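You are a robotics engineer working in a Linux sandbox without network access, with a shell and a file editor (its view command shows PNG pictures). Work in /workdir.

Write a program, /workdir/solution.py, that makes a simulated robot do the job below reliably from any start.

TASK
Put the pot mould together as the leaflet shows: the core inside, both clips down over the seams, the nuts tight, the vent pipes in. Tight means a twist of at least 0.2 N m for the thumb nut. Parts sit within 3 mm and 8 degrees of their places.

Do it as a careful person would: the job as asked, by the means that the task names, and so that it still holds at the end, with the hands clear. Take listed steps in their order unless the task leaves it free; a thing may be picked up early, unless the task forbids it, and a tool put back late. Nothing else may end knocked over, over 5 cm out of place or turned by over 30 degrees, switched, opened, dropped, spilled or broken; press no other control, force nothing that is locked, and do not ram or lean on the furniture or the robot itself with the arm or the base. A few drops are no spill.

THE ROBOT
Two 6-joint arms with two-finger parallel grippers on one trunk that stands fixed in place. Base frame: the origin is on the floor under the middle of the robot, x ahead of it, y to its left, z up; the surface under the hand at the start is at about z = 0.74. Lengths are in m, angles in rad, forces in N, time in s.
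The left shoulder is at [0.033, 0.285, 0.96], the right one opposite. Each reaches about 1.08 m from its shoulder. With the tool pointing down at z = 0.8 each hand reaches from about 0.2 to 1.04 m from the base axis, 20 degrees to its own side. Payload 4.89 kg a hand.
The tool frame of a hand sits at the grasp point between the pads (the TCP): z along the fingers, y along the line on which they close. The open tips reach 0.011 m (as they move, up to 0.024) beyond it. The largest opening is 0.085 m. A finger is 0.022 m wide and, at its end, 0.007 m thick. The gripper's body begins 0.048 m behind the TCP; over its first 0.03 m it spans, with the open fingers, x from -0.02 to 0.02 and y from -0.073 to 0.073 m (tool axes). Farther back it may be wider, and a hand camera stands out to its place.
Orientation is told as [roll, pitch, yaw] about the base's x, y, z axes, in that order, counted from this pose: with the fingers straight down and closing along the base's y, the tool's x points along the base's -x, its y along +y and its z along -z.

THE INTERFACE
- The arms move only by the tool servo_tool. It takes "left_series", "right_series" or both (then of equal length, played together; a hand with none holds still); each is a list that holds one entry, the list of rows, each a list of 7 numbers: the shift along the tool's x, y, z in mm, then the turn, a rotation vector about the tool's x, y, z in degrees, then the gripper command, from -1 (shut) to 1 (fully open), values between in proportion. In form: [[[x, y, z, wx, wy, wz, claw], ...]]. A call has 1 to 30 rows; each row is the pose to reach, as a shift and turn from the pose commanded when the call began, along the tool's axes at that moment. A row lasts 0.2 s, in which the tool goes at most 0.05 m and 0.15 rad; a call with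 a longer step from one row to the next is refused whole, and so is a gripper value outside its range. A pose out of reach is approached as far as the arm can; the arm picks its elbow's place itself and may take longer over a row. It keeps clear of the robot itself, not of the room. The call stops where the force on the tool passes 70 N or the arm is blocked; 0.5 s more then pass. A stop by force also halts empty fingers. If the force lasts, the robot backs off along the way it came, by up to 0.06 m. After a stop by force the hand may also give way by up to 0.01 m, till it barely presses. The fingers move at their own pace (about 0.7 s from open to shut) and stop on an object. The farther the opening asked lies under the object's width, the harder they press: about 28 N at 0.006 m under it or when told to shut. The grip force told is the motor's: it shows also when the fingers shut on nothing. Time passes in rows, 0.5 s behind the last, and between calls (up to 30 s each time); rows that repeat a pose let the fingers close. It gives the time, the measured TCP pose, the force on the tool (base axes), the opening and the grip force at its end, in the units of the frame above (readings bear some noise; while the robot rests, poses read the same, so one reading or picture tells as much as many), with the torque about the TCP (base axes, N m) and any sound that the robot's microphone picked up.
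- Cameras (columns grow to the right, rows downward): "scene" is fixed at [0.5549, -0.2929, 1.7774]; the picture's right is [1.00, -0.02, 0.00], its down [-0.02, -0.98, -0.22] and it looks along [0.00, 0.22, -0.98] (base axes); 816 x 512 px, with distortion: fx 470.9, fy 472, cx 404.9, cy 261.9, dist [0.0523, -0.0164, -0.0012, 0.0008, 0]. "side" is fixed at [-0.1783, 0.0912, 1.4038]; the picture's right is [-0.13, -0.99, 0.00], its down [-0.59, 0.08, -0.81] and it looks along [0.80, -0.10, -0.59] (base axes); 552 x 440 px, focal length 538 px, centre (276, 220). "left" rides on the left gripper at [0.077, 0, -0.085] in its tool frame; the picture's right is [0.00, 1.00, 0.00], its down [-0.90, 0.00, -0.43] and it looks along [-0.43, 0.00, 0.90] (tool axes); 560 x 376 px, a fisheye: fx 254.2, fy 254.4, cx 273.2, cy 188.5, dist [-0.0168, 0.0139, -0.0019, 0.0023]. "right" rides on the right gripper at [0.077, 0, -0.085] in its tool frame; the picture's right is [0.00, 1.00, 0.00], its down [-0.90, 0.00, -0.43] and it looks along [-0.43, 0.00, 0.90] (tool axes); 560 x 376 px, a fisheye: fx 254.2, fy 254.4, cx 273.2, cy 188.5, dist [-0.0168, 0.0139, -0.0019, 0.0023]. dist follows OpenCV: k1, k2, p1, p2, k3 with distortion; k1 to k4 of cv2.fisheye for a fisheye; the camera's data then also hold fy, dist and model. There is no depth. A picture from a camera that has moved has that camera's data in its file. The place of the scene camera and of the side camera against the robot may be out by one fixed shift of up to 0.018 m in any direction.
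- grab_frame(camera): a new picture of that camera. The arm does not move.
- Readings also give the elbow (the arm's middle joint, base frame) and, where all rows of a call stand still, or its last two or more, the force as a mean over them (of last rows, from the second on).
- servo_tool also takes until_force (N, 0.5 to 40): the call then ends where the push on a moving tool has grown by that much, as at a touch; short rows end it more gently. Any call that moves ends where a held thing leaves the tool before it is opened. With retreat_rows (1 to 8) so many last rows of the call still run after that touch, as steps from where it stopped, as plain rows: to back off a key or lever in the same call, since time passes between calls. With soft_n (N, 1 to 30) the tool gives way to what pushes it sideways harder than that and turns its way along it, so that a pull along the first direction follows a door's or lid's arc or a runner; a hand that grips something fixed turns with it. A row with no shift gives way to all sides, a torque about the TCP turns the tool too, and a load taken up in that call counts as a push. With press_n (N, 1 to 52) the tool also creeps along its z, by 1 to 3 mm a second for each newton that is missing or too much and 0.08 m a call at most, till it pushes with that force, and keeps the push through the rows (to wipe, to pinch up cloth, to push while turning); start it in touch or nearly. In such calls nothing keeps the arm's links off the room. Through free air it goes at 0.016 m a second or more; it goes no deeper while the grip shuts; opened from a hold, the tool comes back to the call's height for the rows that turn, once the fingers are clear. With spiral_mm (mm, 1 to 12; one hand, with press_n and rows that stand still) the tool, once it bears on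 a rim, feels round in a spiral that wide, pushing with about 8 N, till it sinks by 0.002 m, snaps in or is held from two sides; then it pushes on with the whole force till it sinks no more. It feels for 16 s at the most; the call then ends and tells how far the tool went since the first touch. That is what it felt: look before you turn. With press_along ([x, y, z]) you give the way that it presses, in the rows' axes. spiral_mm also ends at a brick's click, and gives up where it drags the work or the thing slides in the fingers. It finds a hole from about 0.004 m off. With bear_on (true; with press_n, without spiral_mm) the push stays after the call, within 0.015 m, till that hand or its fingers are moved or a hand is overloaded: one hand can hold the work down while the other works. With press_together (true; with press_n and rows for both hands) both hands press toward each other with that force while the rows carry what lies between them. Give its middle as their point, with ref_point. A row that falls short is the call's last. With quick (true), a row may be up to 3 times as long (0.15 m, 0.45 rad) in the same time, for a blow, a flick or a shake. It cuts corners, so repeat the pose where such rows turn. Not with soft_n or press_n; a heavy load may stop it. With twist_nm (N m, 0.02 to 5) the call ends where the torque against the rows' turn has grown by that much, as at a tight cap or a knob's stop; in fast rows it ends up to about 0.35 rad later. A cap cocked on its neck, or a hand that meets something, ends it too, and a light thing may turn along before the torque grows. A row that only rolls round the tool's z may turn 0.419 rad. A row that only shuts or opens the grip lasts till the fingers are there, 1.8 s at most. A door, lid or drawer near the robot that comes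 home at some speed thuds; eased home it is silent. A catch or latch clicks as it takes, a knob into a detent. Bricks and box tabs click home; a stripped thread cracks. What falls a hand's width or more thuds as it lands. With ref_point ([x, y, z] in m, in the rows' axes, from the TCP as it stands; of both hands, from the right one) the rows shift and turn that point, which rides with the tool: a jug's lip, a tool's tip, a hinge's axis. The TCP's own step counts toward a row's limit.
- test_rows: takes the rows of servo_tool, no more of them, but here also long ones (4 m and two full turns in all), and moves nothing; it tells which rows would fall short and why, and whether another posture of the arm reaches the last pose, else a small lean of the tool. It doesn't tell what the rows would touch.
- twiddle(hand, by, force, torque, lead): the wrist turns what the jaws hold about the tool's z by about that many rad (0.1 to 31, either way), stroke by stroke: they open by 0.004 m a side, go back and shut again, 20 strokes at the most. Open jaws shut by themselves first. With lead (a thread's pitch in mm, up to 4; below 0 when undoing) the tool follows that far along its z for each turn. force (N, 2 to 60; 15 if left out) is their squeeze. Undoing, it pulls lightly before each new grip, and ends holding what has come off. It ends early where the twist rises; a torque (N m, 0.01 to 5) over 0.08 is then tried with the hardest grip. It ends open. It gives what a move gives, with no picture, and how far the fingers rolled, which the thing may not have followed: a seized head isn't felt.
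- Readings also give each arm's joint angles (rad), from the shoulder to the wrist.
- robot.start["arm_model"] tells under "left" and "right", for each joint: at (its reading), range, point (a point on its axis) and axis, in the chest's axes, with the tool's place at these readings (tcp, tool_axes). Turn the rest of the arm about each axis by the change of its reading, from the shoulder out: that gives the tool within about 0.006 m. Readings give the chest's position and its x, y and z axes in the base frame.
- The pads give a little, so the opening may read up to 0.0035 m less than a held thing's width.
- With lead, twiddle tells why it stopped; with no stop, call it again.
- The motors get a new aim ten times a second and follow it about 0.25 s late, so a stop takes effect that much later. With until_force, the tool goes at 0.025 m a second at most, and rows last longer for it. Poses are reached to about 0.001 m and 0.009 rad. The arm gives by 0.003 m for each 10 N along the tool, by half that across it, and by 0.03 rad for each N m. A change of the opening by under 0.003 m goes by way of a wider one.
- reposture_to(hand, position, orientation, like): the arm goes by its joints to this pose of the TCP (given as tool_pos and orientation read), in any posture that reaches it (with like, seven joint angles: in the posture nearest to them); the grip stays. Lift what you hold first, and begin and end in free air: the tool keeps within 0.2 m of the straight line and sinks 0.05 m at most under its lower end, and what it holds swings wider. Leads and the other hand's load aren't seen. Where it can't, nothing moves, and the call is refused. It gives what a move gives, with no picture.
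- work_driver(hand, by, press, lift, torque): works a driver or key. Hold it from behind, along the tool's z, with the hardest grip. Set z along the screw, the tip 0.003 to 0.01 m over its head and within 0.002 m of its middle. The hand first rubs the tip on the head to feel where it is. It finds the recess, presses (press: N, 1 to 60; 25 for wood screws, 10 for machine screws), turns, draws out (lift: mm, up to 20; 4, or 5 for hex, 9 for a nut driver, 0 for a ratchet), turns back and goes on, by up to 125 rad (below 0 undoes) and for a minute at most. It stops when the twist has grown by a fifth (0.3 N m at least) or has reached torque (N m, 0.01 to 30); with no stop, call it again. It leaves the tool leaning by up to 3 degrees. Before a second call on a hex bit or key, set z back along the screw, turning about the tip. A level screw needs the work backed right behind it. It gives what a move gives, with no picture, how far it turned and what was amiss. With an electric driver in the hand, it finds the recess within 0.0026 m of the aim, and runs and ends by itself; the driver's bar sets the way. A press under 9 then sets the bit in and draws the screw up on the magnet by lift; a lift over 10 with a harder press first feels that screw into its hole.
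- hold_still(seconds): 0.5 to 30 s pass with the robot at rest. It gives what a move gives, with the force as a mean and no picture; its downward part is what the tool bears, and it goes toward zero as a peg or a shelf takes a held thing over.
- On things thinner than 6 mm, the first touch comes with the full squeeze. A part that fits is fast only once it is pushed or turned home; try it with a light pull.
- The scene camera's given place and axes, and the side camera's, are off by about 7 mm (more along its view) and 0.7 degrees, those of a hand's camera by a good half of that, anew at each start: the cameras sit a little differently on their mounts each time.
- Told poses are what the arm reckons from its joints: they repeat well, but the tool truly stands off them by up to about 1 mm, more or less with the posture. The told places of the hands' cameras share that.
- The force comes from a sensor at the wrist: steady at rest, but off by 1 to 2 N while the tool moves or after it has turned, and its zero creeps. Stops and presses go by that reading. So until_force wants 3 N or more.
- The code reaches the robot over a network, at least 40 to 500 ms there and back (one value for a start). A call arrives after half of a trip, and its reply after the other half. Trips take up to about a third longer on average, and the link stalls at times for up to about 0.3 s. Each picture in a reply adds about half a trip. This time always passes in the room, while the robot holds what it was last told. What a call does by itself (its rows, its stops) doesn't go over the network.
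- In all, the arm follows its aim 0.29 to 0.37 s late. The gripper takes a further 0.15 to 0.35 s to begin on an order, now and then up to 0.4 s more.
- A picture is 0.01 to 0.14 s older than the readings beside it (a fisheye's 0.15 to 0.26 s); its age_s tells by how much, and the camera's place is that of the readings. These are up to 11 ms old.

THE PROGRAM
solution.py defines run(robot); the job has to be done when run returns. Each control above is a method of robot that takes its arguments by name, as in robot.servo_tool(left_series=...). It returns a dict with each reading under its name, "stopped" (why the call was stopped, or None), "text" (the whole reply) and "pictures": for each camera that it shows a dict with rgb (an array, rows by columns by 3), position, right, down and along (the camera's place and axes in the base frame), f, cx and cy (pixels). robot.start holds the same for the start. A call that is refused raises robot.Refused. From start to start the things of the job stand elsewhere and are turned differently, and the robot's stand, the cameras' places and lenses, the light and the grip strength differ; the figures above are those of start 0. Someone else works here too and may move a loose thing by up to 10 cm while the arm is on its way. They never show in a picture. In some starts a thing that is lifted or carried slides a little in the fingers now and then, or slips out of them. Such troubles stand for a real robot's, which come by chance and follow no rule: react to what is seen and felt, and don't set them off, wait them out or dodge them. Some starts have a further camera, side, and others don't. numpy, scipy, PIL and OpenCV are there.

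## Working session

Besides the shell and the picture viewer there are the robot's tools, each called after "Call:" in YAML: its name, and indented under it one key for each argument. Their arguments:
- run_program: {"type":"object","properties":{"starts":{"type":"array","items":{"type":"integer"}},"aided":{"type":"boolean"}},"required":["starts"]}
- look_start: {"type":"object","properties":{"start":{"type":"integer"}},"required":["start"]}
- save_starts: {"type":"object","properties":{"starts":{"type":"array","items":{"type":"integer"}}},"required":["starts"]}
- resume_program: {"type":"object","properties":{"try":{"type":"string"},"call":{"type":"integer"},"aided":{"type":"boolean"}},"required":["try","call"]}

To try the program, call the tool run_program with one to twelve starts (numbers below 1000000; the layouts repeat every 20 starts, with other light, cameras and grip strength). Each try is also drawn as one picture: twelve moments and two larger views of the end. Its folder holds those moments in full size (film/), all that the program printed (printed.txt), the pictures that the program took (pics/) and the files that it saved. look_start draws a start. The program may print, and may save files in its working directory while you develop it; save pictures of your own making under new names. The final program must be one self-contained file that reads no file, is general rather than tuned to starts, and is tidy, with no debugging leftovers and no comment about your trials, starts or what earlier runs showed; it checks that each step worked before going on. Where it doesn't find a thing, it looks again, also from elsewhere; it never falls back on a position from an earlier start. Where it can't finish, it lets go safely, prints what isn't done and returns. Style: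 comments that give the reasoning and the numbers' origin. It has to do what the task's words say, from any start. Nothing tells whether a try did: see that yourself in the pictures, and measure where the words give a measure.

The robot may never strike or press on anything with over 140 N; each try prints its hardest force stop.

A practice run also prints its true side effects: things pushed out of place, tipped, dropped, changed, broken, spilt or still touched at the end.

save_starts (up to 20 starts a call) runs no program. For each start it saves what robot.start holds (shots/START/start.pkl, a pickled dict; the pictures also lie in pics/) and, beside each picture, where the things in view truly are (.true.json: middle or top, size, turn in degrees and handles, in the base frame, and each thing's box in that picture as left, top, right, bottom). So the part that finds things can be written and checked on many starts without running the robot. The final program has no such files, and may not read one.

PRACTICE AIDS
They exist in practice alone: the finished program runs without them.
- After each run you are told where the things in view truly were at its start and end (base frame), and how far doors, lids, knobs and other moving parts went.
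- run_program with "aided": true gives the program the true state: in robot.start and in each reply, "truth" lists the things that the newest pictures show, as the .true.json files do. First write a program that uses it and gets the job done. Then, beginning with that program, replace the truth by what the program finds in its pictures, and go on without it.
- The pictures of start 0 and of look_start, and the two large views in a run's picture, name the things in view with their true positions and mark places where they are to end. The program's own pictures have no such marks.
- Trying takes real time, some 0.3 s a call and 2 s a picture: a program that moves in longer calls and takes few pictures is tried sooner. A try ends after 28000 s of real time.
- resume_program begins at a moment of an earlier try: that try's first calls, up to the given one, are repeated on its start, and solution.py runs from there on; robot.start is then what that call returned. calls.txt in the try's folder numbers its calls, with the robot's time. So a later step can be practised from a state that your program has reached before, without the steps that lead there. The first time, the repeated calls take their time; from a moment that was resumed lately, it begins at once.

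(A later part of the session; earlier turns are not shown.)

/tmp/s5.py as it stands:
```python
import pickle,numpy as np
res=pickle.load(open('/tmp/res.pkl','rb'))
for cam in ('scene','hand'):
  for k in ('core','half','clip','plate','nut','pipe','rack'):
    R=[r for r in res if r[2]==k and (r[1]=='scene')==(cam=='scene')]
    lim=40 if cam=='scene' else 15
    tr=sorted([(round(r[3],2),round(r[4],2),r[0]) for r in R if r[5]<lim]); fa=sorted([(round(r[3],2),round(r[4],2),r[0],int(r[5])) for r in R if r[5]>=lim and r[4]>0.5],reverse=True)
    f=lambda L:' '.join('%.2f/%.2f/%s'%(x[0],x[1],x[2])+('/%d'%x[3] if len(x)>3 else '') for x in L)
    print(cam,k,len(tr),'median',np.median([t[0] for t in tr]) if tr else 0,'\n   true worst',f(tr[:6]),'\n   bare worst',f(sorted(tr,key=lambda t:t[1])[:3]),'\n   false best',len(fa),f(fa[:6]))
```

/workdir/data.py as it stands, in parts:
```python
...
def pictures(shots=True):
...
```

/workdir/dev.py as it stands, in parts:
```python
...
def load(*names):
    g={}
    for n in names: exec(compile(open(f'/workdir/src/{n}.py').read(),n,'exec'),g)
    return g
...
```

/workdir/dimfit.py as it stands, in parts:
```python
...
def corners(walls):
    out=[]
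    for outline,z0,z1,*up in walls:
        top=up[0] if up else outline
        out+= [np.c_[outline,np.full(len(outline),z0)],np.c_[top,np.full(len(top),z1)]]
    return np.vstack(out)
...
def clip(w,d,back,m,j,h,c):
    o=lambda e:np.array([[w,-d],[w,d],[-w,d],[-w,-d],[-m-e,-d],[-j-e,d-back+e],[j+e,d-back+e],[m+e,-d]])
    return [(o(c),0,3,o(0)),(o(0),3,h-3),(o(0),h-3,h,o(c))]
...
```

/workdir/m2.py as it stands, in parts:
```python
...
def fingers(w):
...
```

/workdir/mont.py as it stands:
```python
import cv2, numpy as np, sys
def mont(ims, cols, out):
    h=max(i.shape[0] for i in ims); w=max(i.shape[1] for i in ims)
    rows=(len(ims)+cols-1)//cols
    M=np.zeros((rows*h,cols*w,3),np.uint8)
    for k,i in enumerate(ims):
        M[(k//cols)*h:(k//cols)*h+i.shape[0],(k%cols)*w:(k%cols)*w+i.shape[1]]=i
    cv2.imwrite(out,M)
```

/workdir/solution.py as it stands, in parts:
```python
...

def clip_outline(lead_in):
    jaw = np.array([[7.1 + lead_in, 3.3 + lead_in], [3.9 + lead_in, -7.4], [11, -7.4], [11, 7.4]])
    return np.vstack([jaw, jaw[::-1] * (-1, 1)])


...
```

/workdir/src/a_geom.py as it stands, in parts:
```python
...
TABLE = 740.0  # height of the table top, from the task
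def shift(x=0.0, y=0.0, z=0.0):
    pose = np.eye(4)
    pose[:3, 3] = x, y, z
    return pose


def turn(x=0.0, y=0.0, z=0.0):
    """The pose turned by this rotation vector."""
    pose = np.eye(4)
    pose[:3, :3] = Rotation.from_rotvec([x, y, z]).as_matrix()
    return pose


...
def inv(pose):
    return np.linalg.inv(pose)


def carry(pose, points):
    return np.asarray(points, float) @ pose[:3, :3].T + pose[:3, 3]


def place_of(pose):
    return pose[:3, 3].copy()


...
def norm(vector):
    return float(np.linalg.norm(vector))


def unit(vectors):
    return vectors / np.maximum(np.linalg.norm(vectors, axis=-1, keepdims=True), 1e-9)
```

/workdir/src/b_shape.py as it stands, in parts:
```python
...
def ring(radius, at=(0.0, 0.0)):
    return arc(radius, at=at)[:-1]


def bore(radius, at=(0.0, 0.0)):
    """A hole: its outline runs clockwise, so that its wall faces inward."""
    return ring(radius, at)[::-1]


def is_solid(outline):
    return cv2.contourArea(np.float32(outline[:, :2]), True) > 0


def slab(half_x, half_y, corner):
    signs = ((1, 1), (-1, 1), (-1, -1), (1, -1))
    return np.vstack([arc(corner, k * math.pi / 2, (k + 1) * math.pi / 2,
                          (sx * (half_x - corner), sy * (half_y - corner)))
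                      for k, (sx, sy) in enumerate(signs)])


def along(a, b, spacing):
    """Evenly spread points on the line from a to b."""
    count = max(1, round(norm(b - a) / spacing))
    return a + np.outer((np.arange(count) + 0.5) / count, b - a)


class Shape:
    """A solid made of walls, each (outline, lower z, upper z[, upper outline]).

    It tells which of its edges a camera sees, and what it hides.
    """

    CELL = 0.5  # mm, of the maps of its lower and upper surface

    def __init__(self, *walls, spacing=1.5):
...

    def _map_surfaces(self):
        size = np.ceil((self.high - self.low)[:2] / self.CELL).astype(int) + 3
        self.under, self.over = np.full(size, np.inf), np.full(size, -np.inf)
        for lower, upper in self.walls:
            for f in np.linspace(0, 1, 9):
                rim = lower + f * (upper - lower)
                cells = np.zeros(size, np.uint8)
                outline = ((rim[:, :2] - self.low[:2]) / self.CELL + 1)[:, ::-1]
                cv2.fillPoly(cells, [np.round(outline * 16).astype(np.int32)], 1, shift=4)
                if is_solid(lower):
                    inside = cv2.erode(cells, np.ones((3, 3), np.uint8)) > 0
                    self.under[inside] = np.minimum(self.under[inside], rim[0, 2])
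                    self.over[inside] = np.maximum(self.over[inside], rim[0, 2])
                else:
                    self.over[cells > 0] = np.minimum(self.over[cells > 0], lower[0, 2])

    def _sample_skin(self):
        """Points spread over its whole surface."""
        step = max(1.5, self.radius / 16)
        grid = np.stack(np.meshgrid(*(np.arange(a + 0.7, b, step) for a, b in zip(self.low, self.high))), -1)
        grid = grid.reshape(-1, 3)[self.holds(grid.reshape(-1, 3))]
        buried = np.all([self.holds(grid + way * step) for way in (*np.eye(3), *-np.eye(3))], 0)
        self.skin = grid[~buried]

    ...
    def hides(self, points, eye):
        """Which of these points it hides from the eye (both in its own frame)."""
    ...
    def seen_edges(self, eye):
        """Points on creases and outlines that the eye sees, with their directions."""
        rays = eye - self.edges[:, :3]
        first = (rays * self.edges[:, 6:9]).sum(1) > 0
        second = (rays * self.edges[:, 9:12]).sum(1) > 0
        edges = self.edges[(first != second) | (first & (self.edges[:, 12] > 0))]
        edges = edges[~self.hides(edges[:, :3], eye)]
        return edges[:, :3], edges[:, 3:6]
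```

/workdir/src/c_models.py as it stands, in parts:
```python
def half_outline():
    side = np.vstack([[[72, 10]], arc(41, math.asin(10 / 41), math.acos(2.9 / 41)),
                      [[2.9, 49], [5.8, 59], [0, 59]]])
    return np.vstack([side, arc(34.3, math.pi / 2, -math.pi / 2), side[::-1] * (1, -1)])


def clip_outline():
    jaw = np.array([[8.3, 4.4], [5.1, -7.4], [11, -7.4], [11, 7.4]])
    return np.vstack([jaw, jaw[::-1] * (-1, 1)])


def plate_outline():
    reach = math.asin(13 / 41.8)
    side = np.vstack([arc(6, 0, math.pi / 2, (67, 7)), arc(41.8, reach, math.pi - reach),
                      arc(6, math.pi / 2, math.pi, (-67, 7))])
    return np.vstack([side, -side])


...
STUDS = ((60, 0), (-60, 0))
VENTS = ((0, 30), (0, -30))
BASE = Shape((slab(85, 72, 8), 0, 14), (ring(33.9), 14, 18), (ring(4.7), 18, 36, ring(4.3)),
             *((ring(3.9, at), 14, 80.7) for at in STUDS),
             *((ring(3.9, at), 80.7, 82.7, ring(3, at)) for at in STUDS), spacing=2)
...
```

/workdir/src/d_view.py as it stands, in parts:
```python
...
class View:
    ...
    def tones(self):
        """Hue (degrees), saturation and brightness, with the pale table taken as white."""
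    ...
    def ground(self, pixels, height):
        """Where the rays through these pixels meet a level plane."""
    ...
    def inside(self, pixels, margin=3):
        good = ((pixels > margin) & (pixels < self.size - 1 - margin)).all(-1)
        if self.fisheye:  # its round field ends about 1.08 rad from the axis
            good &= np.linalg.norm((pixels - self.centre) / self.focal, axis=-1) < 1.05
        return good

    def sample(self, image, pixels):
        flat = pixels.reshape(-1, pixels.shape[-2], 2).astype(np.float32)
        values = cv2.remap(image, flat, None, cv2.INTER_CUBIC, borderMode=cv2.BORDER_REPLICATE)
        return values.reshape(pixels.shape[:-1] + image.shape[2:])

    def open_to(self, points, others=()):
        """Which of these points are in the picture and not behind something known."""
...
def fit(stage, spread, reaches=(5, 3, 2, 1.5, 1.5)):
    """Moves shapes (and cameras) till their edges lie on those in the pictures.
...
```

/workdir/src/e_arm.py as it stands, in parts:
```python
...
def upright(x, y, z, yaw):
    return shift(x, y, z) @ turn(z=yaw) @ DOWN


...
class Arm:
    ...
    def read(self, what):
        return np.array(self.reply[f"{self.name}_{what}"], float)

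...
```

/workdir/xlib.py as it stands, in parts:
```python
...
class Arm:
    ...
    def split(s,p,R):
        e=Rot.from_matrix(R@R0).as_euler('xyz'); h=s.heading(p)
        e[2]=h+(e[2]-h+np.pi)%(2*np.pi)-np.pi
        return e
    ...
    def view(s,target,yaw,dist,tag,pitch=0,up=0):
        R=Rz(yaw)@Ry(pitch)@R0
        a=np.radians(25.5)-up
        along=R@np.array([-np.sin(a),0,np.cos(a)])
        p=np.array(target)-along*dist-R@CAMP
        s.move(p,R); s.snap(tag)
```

View /workdir/v/clip.png

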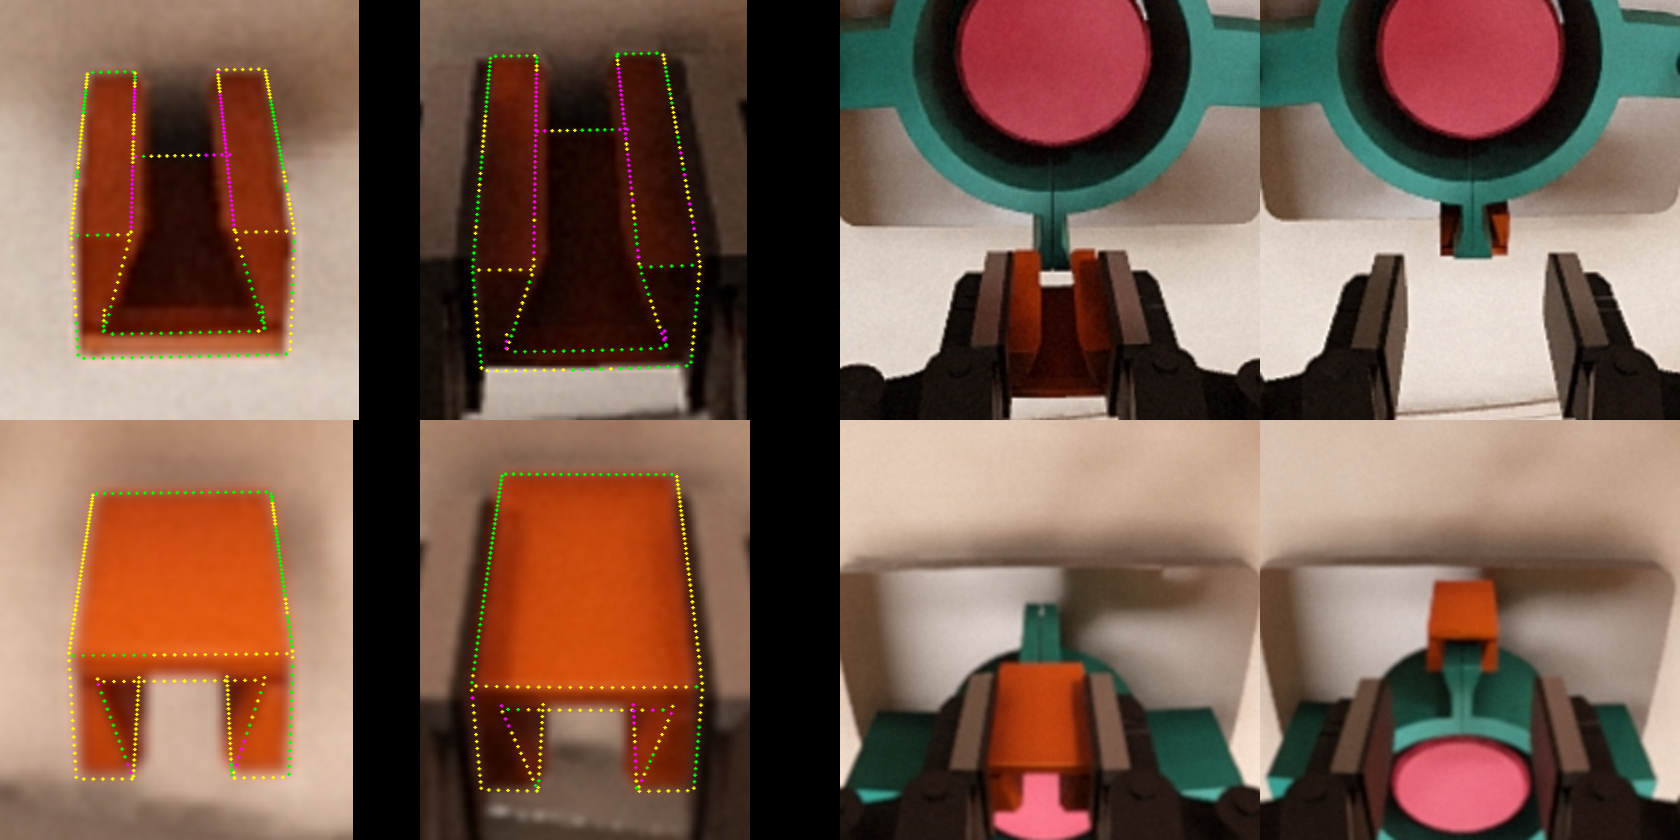

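```bash
cd /workdir; python3 - <<'E'
p='/workdir/src/b_shape.py'; s=open(p).read()
a=s.index('class Shape:'); b=s.index('    def _map_surfaces')
s=s[:a]+'''def prism(outline, low, high):
    return (low, outline), (high, outline)


class Shape:
    """A solid made of walls, each a stack of (height, outline) from the bottom up.

    It tells which of its edges a camera sees, and what it hides.
    """

    CELL = 0.5  # mm, of the maps of its lower and upper surface

    def __init__(self, *walls, spacing=1.5):
        stacks = [np.array([np.c_[outline, np.full(len(outline), z)] for z, outline in wall]) for wall in walls]
        self.walls = [stack[k:k + 2] for stack in stacks for k in range(len(stack) - 1)]
        self.solids = [wall for wall in self.walls if is_solid(wall[0])]
        self.corners = np.vstack([rim for stack in stacks for rim in stack])
        self.low, self.high = self.corners.min(0), self.corners.max(0)
        self.middle = (self.low + self.high) / 2
        self.radius = np.linalg.norm(self.corners - self.middle, axis=1).max()
        self.edges = np.vstack([self._sample_edges(stack, spacing) for stack in stacks])
        self._map_surfaces()
        self._sample_skin()

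    @staticmethod
    def _sample_edges(stack, spacing):
        """Points on a wall's edges, each with its direction and the normals of its two faces."""
        rows = []
        faces = unit(np.cross(np.roll(stack, -1, 1)[:-1] - stack[:-1], np.diff(stack, axis=0)))
        cap = np.broadcast_to((0, 0, 1), faces[0].shape)
        for rim, below, above in zip(stack, (-cap, *faces), (*faces, cap)):
            closed = np.vstack([rim, rim[:1]])
            run = np.r_[0, np.cumsum(np.linalg.norm(np.diff(closed, axis=0), axis=1))]
            for s in np.arange(spacing / 2, run[-1], spacing):
                k = np.searchsorted(run, s) - 1
                way = unit(closed[k + 1] - closed[k])
                rows.append(np.r_[closed[k] + way * (s - run[k]), way, below[k], above[k]])
        for lower, upper, face in zip(stack, stack[1:], faces):
            for k, (a, b) in enumerate(zip(lower, upper)):
                rows += [np.r_[p, unit(b - a), face[k], face[k - 1]] for p in along(a, b, spacing)]
        return np.array(rows)

'''+s[b:]
s=s.replace("""        edges = self.edges[(first != second) | (first & (self.edges[:, 12] > 0))]
""","""        crease = (self.edges[:, 6:9] * self.edges[:, 9:12]).sum(1) < 0.85
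        edges = self.edges[(first != second) | (first & crease)]
""")
open(p,'w').write(s)
p='/workdir/src/c_models.py'; s=open(p).read()
s=s.replace('''def clip_outline():
    jaw = np.array([[8.3, 4.4], [5.1, -7.4], [11, -7.4], [11, 7.4]])''','''def clip_outline(lead_in):
    jaw = np.array([[7.1 + lead_in, 3.3 + lead_in], [3.9 + lead_in, -7.4], [11, -7.4], [11, 7.4]])''')
s=s[:s.index('BASE =')]+'''BASE = Shape(prism(slab(85, 72, 8), 0, 14), prism(ring(33.9), 14, 18), ((18, ring(4.7)), (36, ring(4.3))),
             *((*prism(ring(3.9, at), 14, 80.7), (82.7, ring(3, at))) for at in STUDS), spacing=2)
CORE = Shape(((0, ring(27.1)), (35.2, ring(25.6)), (38, ring(23.9))))
HALF = Shape(prism(half_outline(), 0, 50), prism(bore(4.75, STUDS[0]), 0, 50))
CLIP = Shape(((0, clip_outline(1.5)), *prism(clip_outline(0), 3, 37), (40, clip_outline(1.5))), spacing=1)
PLATE = Shape(prism(plate_outline(), 0, 8), prism(ring(19), 8, 30), prism(bore(16.4), 20, 30),
              *(prism(bore(4.7, at), 0, 8) for at in STUDS), *(prism(bore(3.4, at), 0, 8) for at in VENTS))
NUT = Shape(prism(ring(9), 0, 5.4), prism(ring(13), 5.4, 15), prism(bore(4.3), 0, 15), spacing=1)
PIPE = Shape(((0, ring(2.2)), (8, ring(3))), prism(ring(5.8), 8, 53), spacing=1)
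RACK = Shape(prism(slab(50, 22, 6), 0, 20))
'''
open(p,'w').write(s)
E
cat > src/f_find.py <<'E'

# ---------------------------------------------------------------- the parts


class Kind:
    """One kind of thing, with what is needed to find, hold and fit it.

    hue: its range of hues in degrees (None: black). vivid: saturations at which to cut it out.
    downs: its directions that point down when it has fallen over. foot: its height as laid out.
    grip: the tool in its frame. width: what the fingers then span.
    seat: its place in the base's frame; a half turn gives the other one.
    entry: the height of its foot over the table at which it meets its pin, stud, seam or hole.
    """

    def __init__(self, name, shape, hue, vivid, *, downs=(), foot=0, is_round=False,
                 grip=None, width=0, seat=None, entry=0, count=1):
        self.name, self.shape, self.hue, self.vivid, self.is_round = name, shape, hue, vivid, is_round
        self.grip, self.width, self.seat, self.entry, self.count = grip, width, seat, entry, count
        self.rests = [shift(z=foot)]
        for down in downs:
            lying = np.eye(4)
            lying[:3, :3] = Rotation.align_vectors([(0, 0, -1)], [down])[0].as_matrix()
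            self.rests.append(shift(z=-carry(lying, shape.corners)[:, 2].min()) @ lying)

    def masks(self, view):
        """The pixels that have its colour, cut more and more strictly."""
        hue, vivid, bright = view.tones()
        if self.hue is None:
            return [bright < 0.5, bright < 0.35]
        tinted = ((hue - self.hue[0]) % 360 < (self.hue[1] - self.hue[0]) % 360) & (bright > 0.08)
        glare = False
        if self.shape is NUT:  # brass mirrors the lamp, and then outshines the table round it
            small = cv2.resize(np.uint8(np.clip(bright * 160, 0, 255)), None, fx=0.25, fy=0.25)
            glare = bright > cv2.resize(cv2.medianBlur(small, 31), tuple(view.size)) / 160 + 0.12
        return [tinted & (vivid > level) | glare for level in self.vivid]


# The grips keep the finger tips off the table and off whatever stands next to the seat. A half is
# held by its lug, right over the stud, so that pressing it down does not turn it in the fingers.
STEPS = (
    Kind("core", CORE, (325, 5), (0.3,), downs=((0, 0, 1), (1, 0, 0.04)), is_round=True,
         grip=upright(0, 0, 30, 0), width=52.5, seat=shift(z=18), entry=36),
    Kind("half", HALF, (135, 195), (0.2,), downs=((-1, 0, 0), (49, 66, 0)), count=2,
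         grip=upright(58, 0, 38, 0), width=20, seat=shift(0.3, 0, 14), entry=82.7),
    Kind("clip", CLIP, (3, 29), (0.3, 0.45), downs=((0, 1, 0), (0, -1, 0), (1, 0, 0)), count=2,
         grip=upright(0, 0, 32, math.pi / 2), width=21.5, seat=shift(0, 56.7, 14), entry=64),
    Kind("plate", PLATE, (208, 250), (0.25,), downs=((0, 0, 1),),
         grip=upright(0, 0, 34, 0), width=36, seat=shift(z=64), entry=82.7),
    Kind("nut", NUT, (26, 90), (0.3, 0.5), downs=((0, 0, 1), (1, 0, 0), (5.4, 0, -4)), is_round=True, count=2,
         grip=upright(0, 0, 26.5, 0), width=26, seat=shift(*STUDS[0], 72), entry=82.7),
    Kind("pipe", PIPE, None, (), downs=((1, 0, 0),), foot=12, is_round=True, count=2,
         grip=upright(0, 0, 57, 0), width=12, seat=shift(*VENTS[0], 64), entry=72),
)
PIPE_RACK = Kind("rack", RACK, (27, 55), (0.12, 0.17, 0.24, 0.33))
RACK_HOLES = (shift(28, 0, 12), shift(-28, 0, 12))


class Thing:
    """A thing where it was seen. guesses: the poses that would explain the sight, best first."""

    def __init__(self, kind, guesses, score=1.0):
        self.kind, self.guesses, self.pose, self.score = kind, guesses, guesses[0], score

    def middle(self):
        return carry(self.pose, self.kind.shape.middle)

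    def body(self):
        return self.kind.shape, self.pose


# ---------------------------------------------------------------- finding things


def silhouette(view, shape, pose, corner, zoom, size):
    """The shape as the camera sees it, in a square window of the picture."""
    mask = np.zeros((size, size), np.uint8)
    for wall in shape.solids:
        lower, upper = np.int32((view.pixels(carry(pose, wall)) - corner) * zoom * 16)
        for face in (lower, upper, *np.stack([lower, upper, np.roll(upper, 1, 0), np.roll(lower, 1, 0)], 1)):
            cv2.fillPoly(mask, [face], 1, shift=4)
    return mask


def centre_of(mask):
    moments = cv2.moments(np.uint8(mask), True)
    return np.array([moments["m10"], moments["m01"]]) / max(moments["m00"], 1)


def explain(view, kind, rests, outline):
    """The thing that would show as this patch of the picture, scored by how well they overlap."""
    shape, size = kind.shape, 128
    middle, radius = cv2.minEnclosingCircle(outline)
    distance = norm(view.ground(middle, TABLE + shape.middle[2])[0] - place_of(view.pose))
    expected = shape.radius * view.focal[0] / distance
    if not 0.5 * expected < radius < 1.4 * expected:
        return None
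    zoom = 40 / max(expected, radius)
    corner = np.array(middle) - size / 2 / zoom
    window = np.array([[zoom, 0, -corner[0] * zoom], [0, zoom, -corner[1] * zoom]])
    solid = cv2.drawContours(np.zeros(view.rgb.shape[:2], np.uint8), [outline], 0, 255, -1)
    patch = np.uint8(cv2.warpAffine(solid, window, (size, size)) > 127)
    # A loose part has bare table round it; a knot in the floor or a piece of a drawing has not.
    rim = cv2.dilate(patch, np.ones((25, 25))) > cv2.dilate(patch, np.ones((15, 15)))
    _, vivid, bright = (cv2.warpAffine(tone, window, (size, size))[rim] for tone in view.tones())
    if np.mean((vivid < 0.3) & (bright > 0.4)) < 0.4:
        return None
    guesses = []
    for rest in rests:
        centre = carry(rest, shape.middle)
        x, y, height = view.ground(middle, TABLE + centre[2])[0]
        tries = []
        for yaw in np.arange(0, math.tau, math.tau if kind.is_round and abs(rest[2, 2]) > 0.99 else math.pi / 12):
            pose = shift(x, y, TABLE) @ turn(z=yaw) @ shift(*-centre[:2]) @ rest
            drawn = silhouette(view, shape, pose, corner, zoom, size)
            centres = np.array([centre_of(drawn), centre_of(patch)])
            drawn = np.roll(drawn, np.int32(np.round(centres[1] - centres[0]))[::-1], (0, 1))
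            start, end = view.ground(centres / zoom + corner, height)
            tries.append(((drawn & patch).sum() / (drawn | patch).sum(), shift(*end - start) @ pose))
            if patch.sum() < 0.25 * drawn.sum():
                break
        guesses += [this for k, this in enumerate(tries) if tries[k - 1][0] <= this[0] >= tries[(k + 1) % len(tries)][0]]
    guesses.sort(key=lambda guess: -guess[0])
    best = guesses[0][0]
    return Thing(kind, [pose for overlap, pose in guesses if overlap > best - 0.18], best)


def sightings(view, kind, rests, near, within):
    """The things of this kind that the picture shows within so many mm of a place, best first."""
    found = []
    for mask in kind.masks(view):
        for outline in cv2.findContours(np.uint8(mask), cv2.RETR_LIST, cv2.CHAIN_APPROX_NONE)[0]:
            middle = outline[:, 0].mean(0)
            if (cv2.contourArea(outline, True) < -8 and view.inside(middle, 8)
                    and norm((view.ground(middle, TABLE + 20)[0] - near)[:2]) < within):
                found.append(explain(view, kind, rests, outline))
    things = []
    for thing in sorted((thing for thing in found if thing and thing.score > 0.45), key=lambda t: -t.score):
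        if all(norm(thing.middle() - other.middle()) > 12 for other in things):
            things.append(thing)
    return things


def colour_share(view, kind, pose, others=()):
    """Of the surface that the camera should see of a part there, the share that has its colour."""
    eye = carry(inv(pose), place_of(view.pose))
    skin = kind.shape.skin
    points = carry(pose, skin[~kind.shape.hides(skin + 4 * unit(eye - skin), eye)])
    columns, rows = np.int32(np.round(view.pixels(points[view.open_to(points, others)]))).T
    return float(kind.masks(view)[0][rows, columns].mean()) if len(rows) > 10 else 0.0


def flat(pose, x):
    """The pose moved over the table: two shifts and a turn about the upright through it."""
    return shift(*place_of(pose) + (x[0], x[1], 0)) @ turn(z=x[2]) @ shift(*-place_of(pose)) @ pose


def locate(view, bodies, spread, reaches=(8, 5, 3, 2, 1.5, 1.5)):
    """Slides these bodies over the table as one till they match the picture.

    Returns the first one's pose, the share of edges matched and the number of edge points in view.
    """
    first, camera = bodies[0][1], view.pose
    back = inv(first)
    x, match, count = fit(lambda x: [(view, camera, [(shape, flat(first, x) @ back @ pose) for shape, pose in bodies])],
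                          spread, reaches)
    return flat(first, x), match, count


def base_sightings(view):
    """Likely poses of the base, each with a score. It mirrors the room, so only its outline tells it."""
    cell = 2.5
    xs, ys = np.arange(150, 1000, cell), np.arange(-500, 500, cell)
    pixels = view.pixels(np.stack(np.broadcast_arrays(xs[None], ys[:, None], TABLE + 14), -1))
    top = view.sample(view.smooth, pixels).mean(2)
    slope = (cv2.Sobel(top, -1, 1, 0) + 1j * cv2.Sobel(top, -1, 0, 1)) / 8 * view.inside(pixels)
    # Squaring the slope makes an edge count the same whichever of its sides is the darker.
    edges = ndimage.gaussian_filter(slope ** 2 / (np.abs(slope) ** 2 + 3 ** 2), 0.8)
    # The upper rims of the slab and of its round boss.
    rims = BASE.edges[(BASE.edges[:, 11] == 1) & (BASE.edges[:, 2] < 20)]
    yaws, scores = np.arange(0, math.pi, 0.06), []
    for yaw in yaws:
        at = np.int32(np.round(carry(turn(z=yaw), rims[:, :3])[:, :2] / cell)) + 46
        kernel = np.zeros((93, 93), complex)
        np.add.at(kernel, (at[:, 1], at[:, 0]), ((rims[:, 6] + 1j * rims[:, 7]) * np.exp(1j * yaw)) ** 2)
        scores.append(sum(cv2.filter2D(np.float32(part(edges)), -1, np.float32(part(kernel)))
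                          for part in (np.real, np.imag)) / len(rims))
    best, which, found = np.max(scores, 0), np.argmax(scores, 0), []
    for _ in range(3):
        row, column = np.unravel_index(best.argmax(), best.shape)
        found.append((float(best.max()), shift(xs[column], ys[row], TABLE) @ turn(z=yaws[which[row, column]])))
        cv2.circle(best, (int(column), int(row)), 20, 0, -1)
    return found
E
cat > t_find.py <<'E'
import sys,time; sys.path.insert(0,'/workdir')
from dev import *; import data, numpy as np, cv2, math
g=load('a_geom','b_shape','c_models','d_view','e_arm','f_find')
NAME={'core':'mould core','half':'mould half','clip':'seam clip','plate':'pouring plate','nut':'thumb nut','pipe':'vent pipe','rack':'pipe rack'}
res=[]
t0=time.time()
for tag,n,p,T in data.pictures():
    if n=='side' or (n!='scene' and int(tag.split('_')[0])<20): continue
    v=g['View'](p)
    tb=np.array([t for t in T if t['name']=='mould base'][0]['centre'])*1000
    for kind in (*g['STEPS'][:5],g['PIPE_RACK']):
        k=kind.name
        tr=[np.array(t['centre'])*1000 for t in T if t['name']==NAME[k]]
        for th in g['sightings'](v,kind,kind.rests[:1],tb,520):
            c=th.middle()
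            d=min([np.linalg.norm((c-t)[:2]) for t in tr]+[999])
            res.append((tag,n,k,th.score,1.0,d,c))
print(time.time()-t0)
pickle.dump(res,open('/tmp/res.pkl','wb'))
E
python3 t_find.py; python3 /tmp/s5.py | grep -v "bare worst" | sed 's#/1.00/#/#g'
```

```text
44.52746844291687
scene core 24 median 0.95 
   true worst 0.89/12_scene 0.90/7_scene 0.91/11_scene 0.92/5_scene 0.93/13_scene 0.93/14_scene 
   false best 0 
scene half 52 median 0.73 
   true worst 0.54/14_scene 0.57/4_scene 0.61/15_scene 0.61/2_scene 0.62/12_scene 0.63/26_4scene 
   false best 1 0.46/7_scene/710
scene clip 52 median 0.85 
   true worst 0.72/12_scene 0.73/18_scene 0.73/18_scene 0.75/1_scene 0.75/32_4scene 0.76/14_scene 
   false best 19 0.80/9_scene/320 0.70/17_scene/282 0.69/7_scene/148 0.68/12_scene/658 0.66/4_scene/333 0.63/32_4scene/123
scene plate 26 median 0.89 
   true worst 0.72/17_scene 0.84/0_scene 0.84/16_scene 0.85/9_scene 0.87/12_scene 0.87/18_scene 
   false best 1 0.65/19_scene/614
scene nut 52 median 0.89 
   true worst 0.76/27_4scene 0.76/3_scene 0.77/0_scene 0.77/1_scene 0.79/1_scene 0.80/20_4scene 
   false best 14 0.75/17_scene/543 0.62/25_4scene/195 0.62/11_scene/498 0.59/16_scene/227 0.55/20_4scene/248 0.54/17_scene/336
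scene pipe 0 median 0 
   true worst  
   false best 0 
scene rack 24 median 0.9 
   true worst 0.45/3_scene 0.49/8_scene 0.87/0_scene 0.87/20_4scene 0.87/23_4scene 0.87/27_4scene 
   false best 12 0.94/5_scene/999 0.93/17_scene/999 0.91/7_scene/999 0.90/16_scene/999 0.65/32_4scene/506 0.63/14_scene/405
hand core 21 median 0.92 
   true worst 0.87/25_1left 0.88/20_2right 0.89/26_1left 0.91/23_2right 0.91/23_3right 0.91/25_0left 
   false best 1 0.65/32_0left/651
hand half 30 median 0.785 
   true worst 0.61/23_2right 0.62/25_0left 0.68/26_0left 0.71/32_0left 0.72/27_0left 0.72/32_1left 
   false best 2 0.71/32_3right/17 0.59/23_2right/688
hand clip 43 median 0.88 
   true worst 0.70/25_0left 0.76/25_0left 0.78/32_1left 0.79/20_0left 0.79/27_0left 0.80/26_0left 
   false best 1 0.52/25_1left/415
hand plate 22 median 0.86 
   true worst 0.82/20_3right 0.82/25_1left 0.84/20_0left 0.84/25_0left 0.84/32_3right 0.85/20_2right 
   false best 0 
hand nut 29 median 0.91 
   true worst 0.66/23_3right 0.81/23_1left 0.84/20_3right 0.84/27_1left 0.86/25_1left 0.87/20_0left 
   false best 17 0.79/25_0left/304 0.71/32_2right/302 0.70/23_2right/504 0.69/20_2right/344 0.68/23_2right/561 0.66/23_3right/176
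hand pipe 0 median 0 
   true worst  
   false best 0 
hand rack 20 median 0.88 
   true worst 0.68/23_2right 0.73/27_2right 0.81/26_0left 0.83/23_1left 0.85/20_1left 0.86/20_0left 
   false best 13 0.62/23_1left/262 0.61/26_0left/569 0.61/20_0left/265 0.60/25_1left/128 0.59/23_0left/656 0.58/20_0left/228
```

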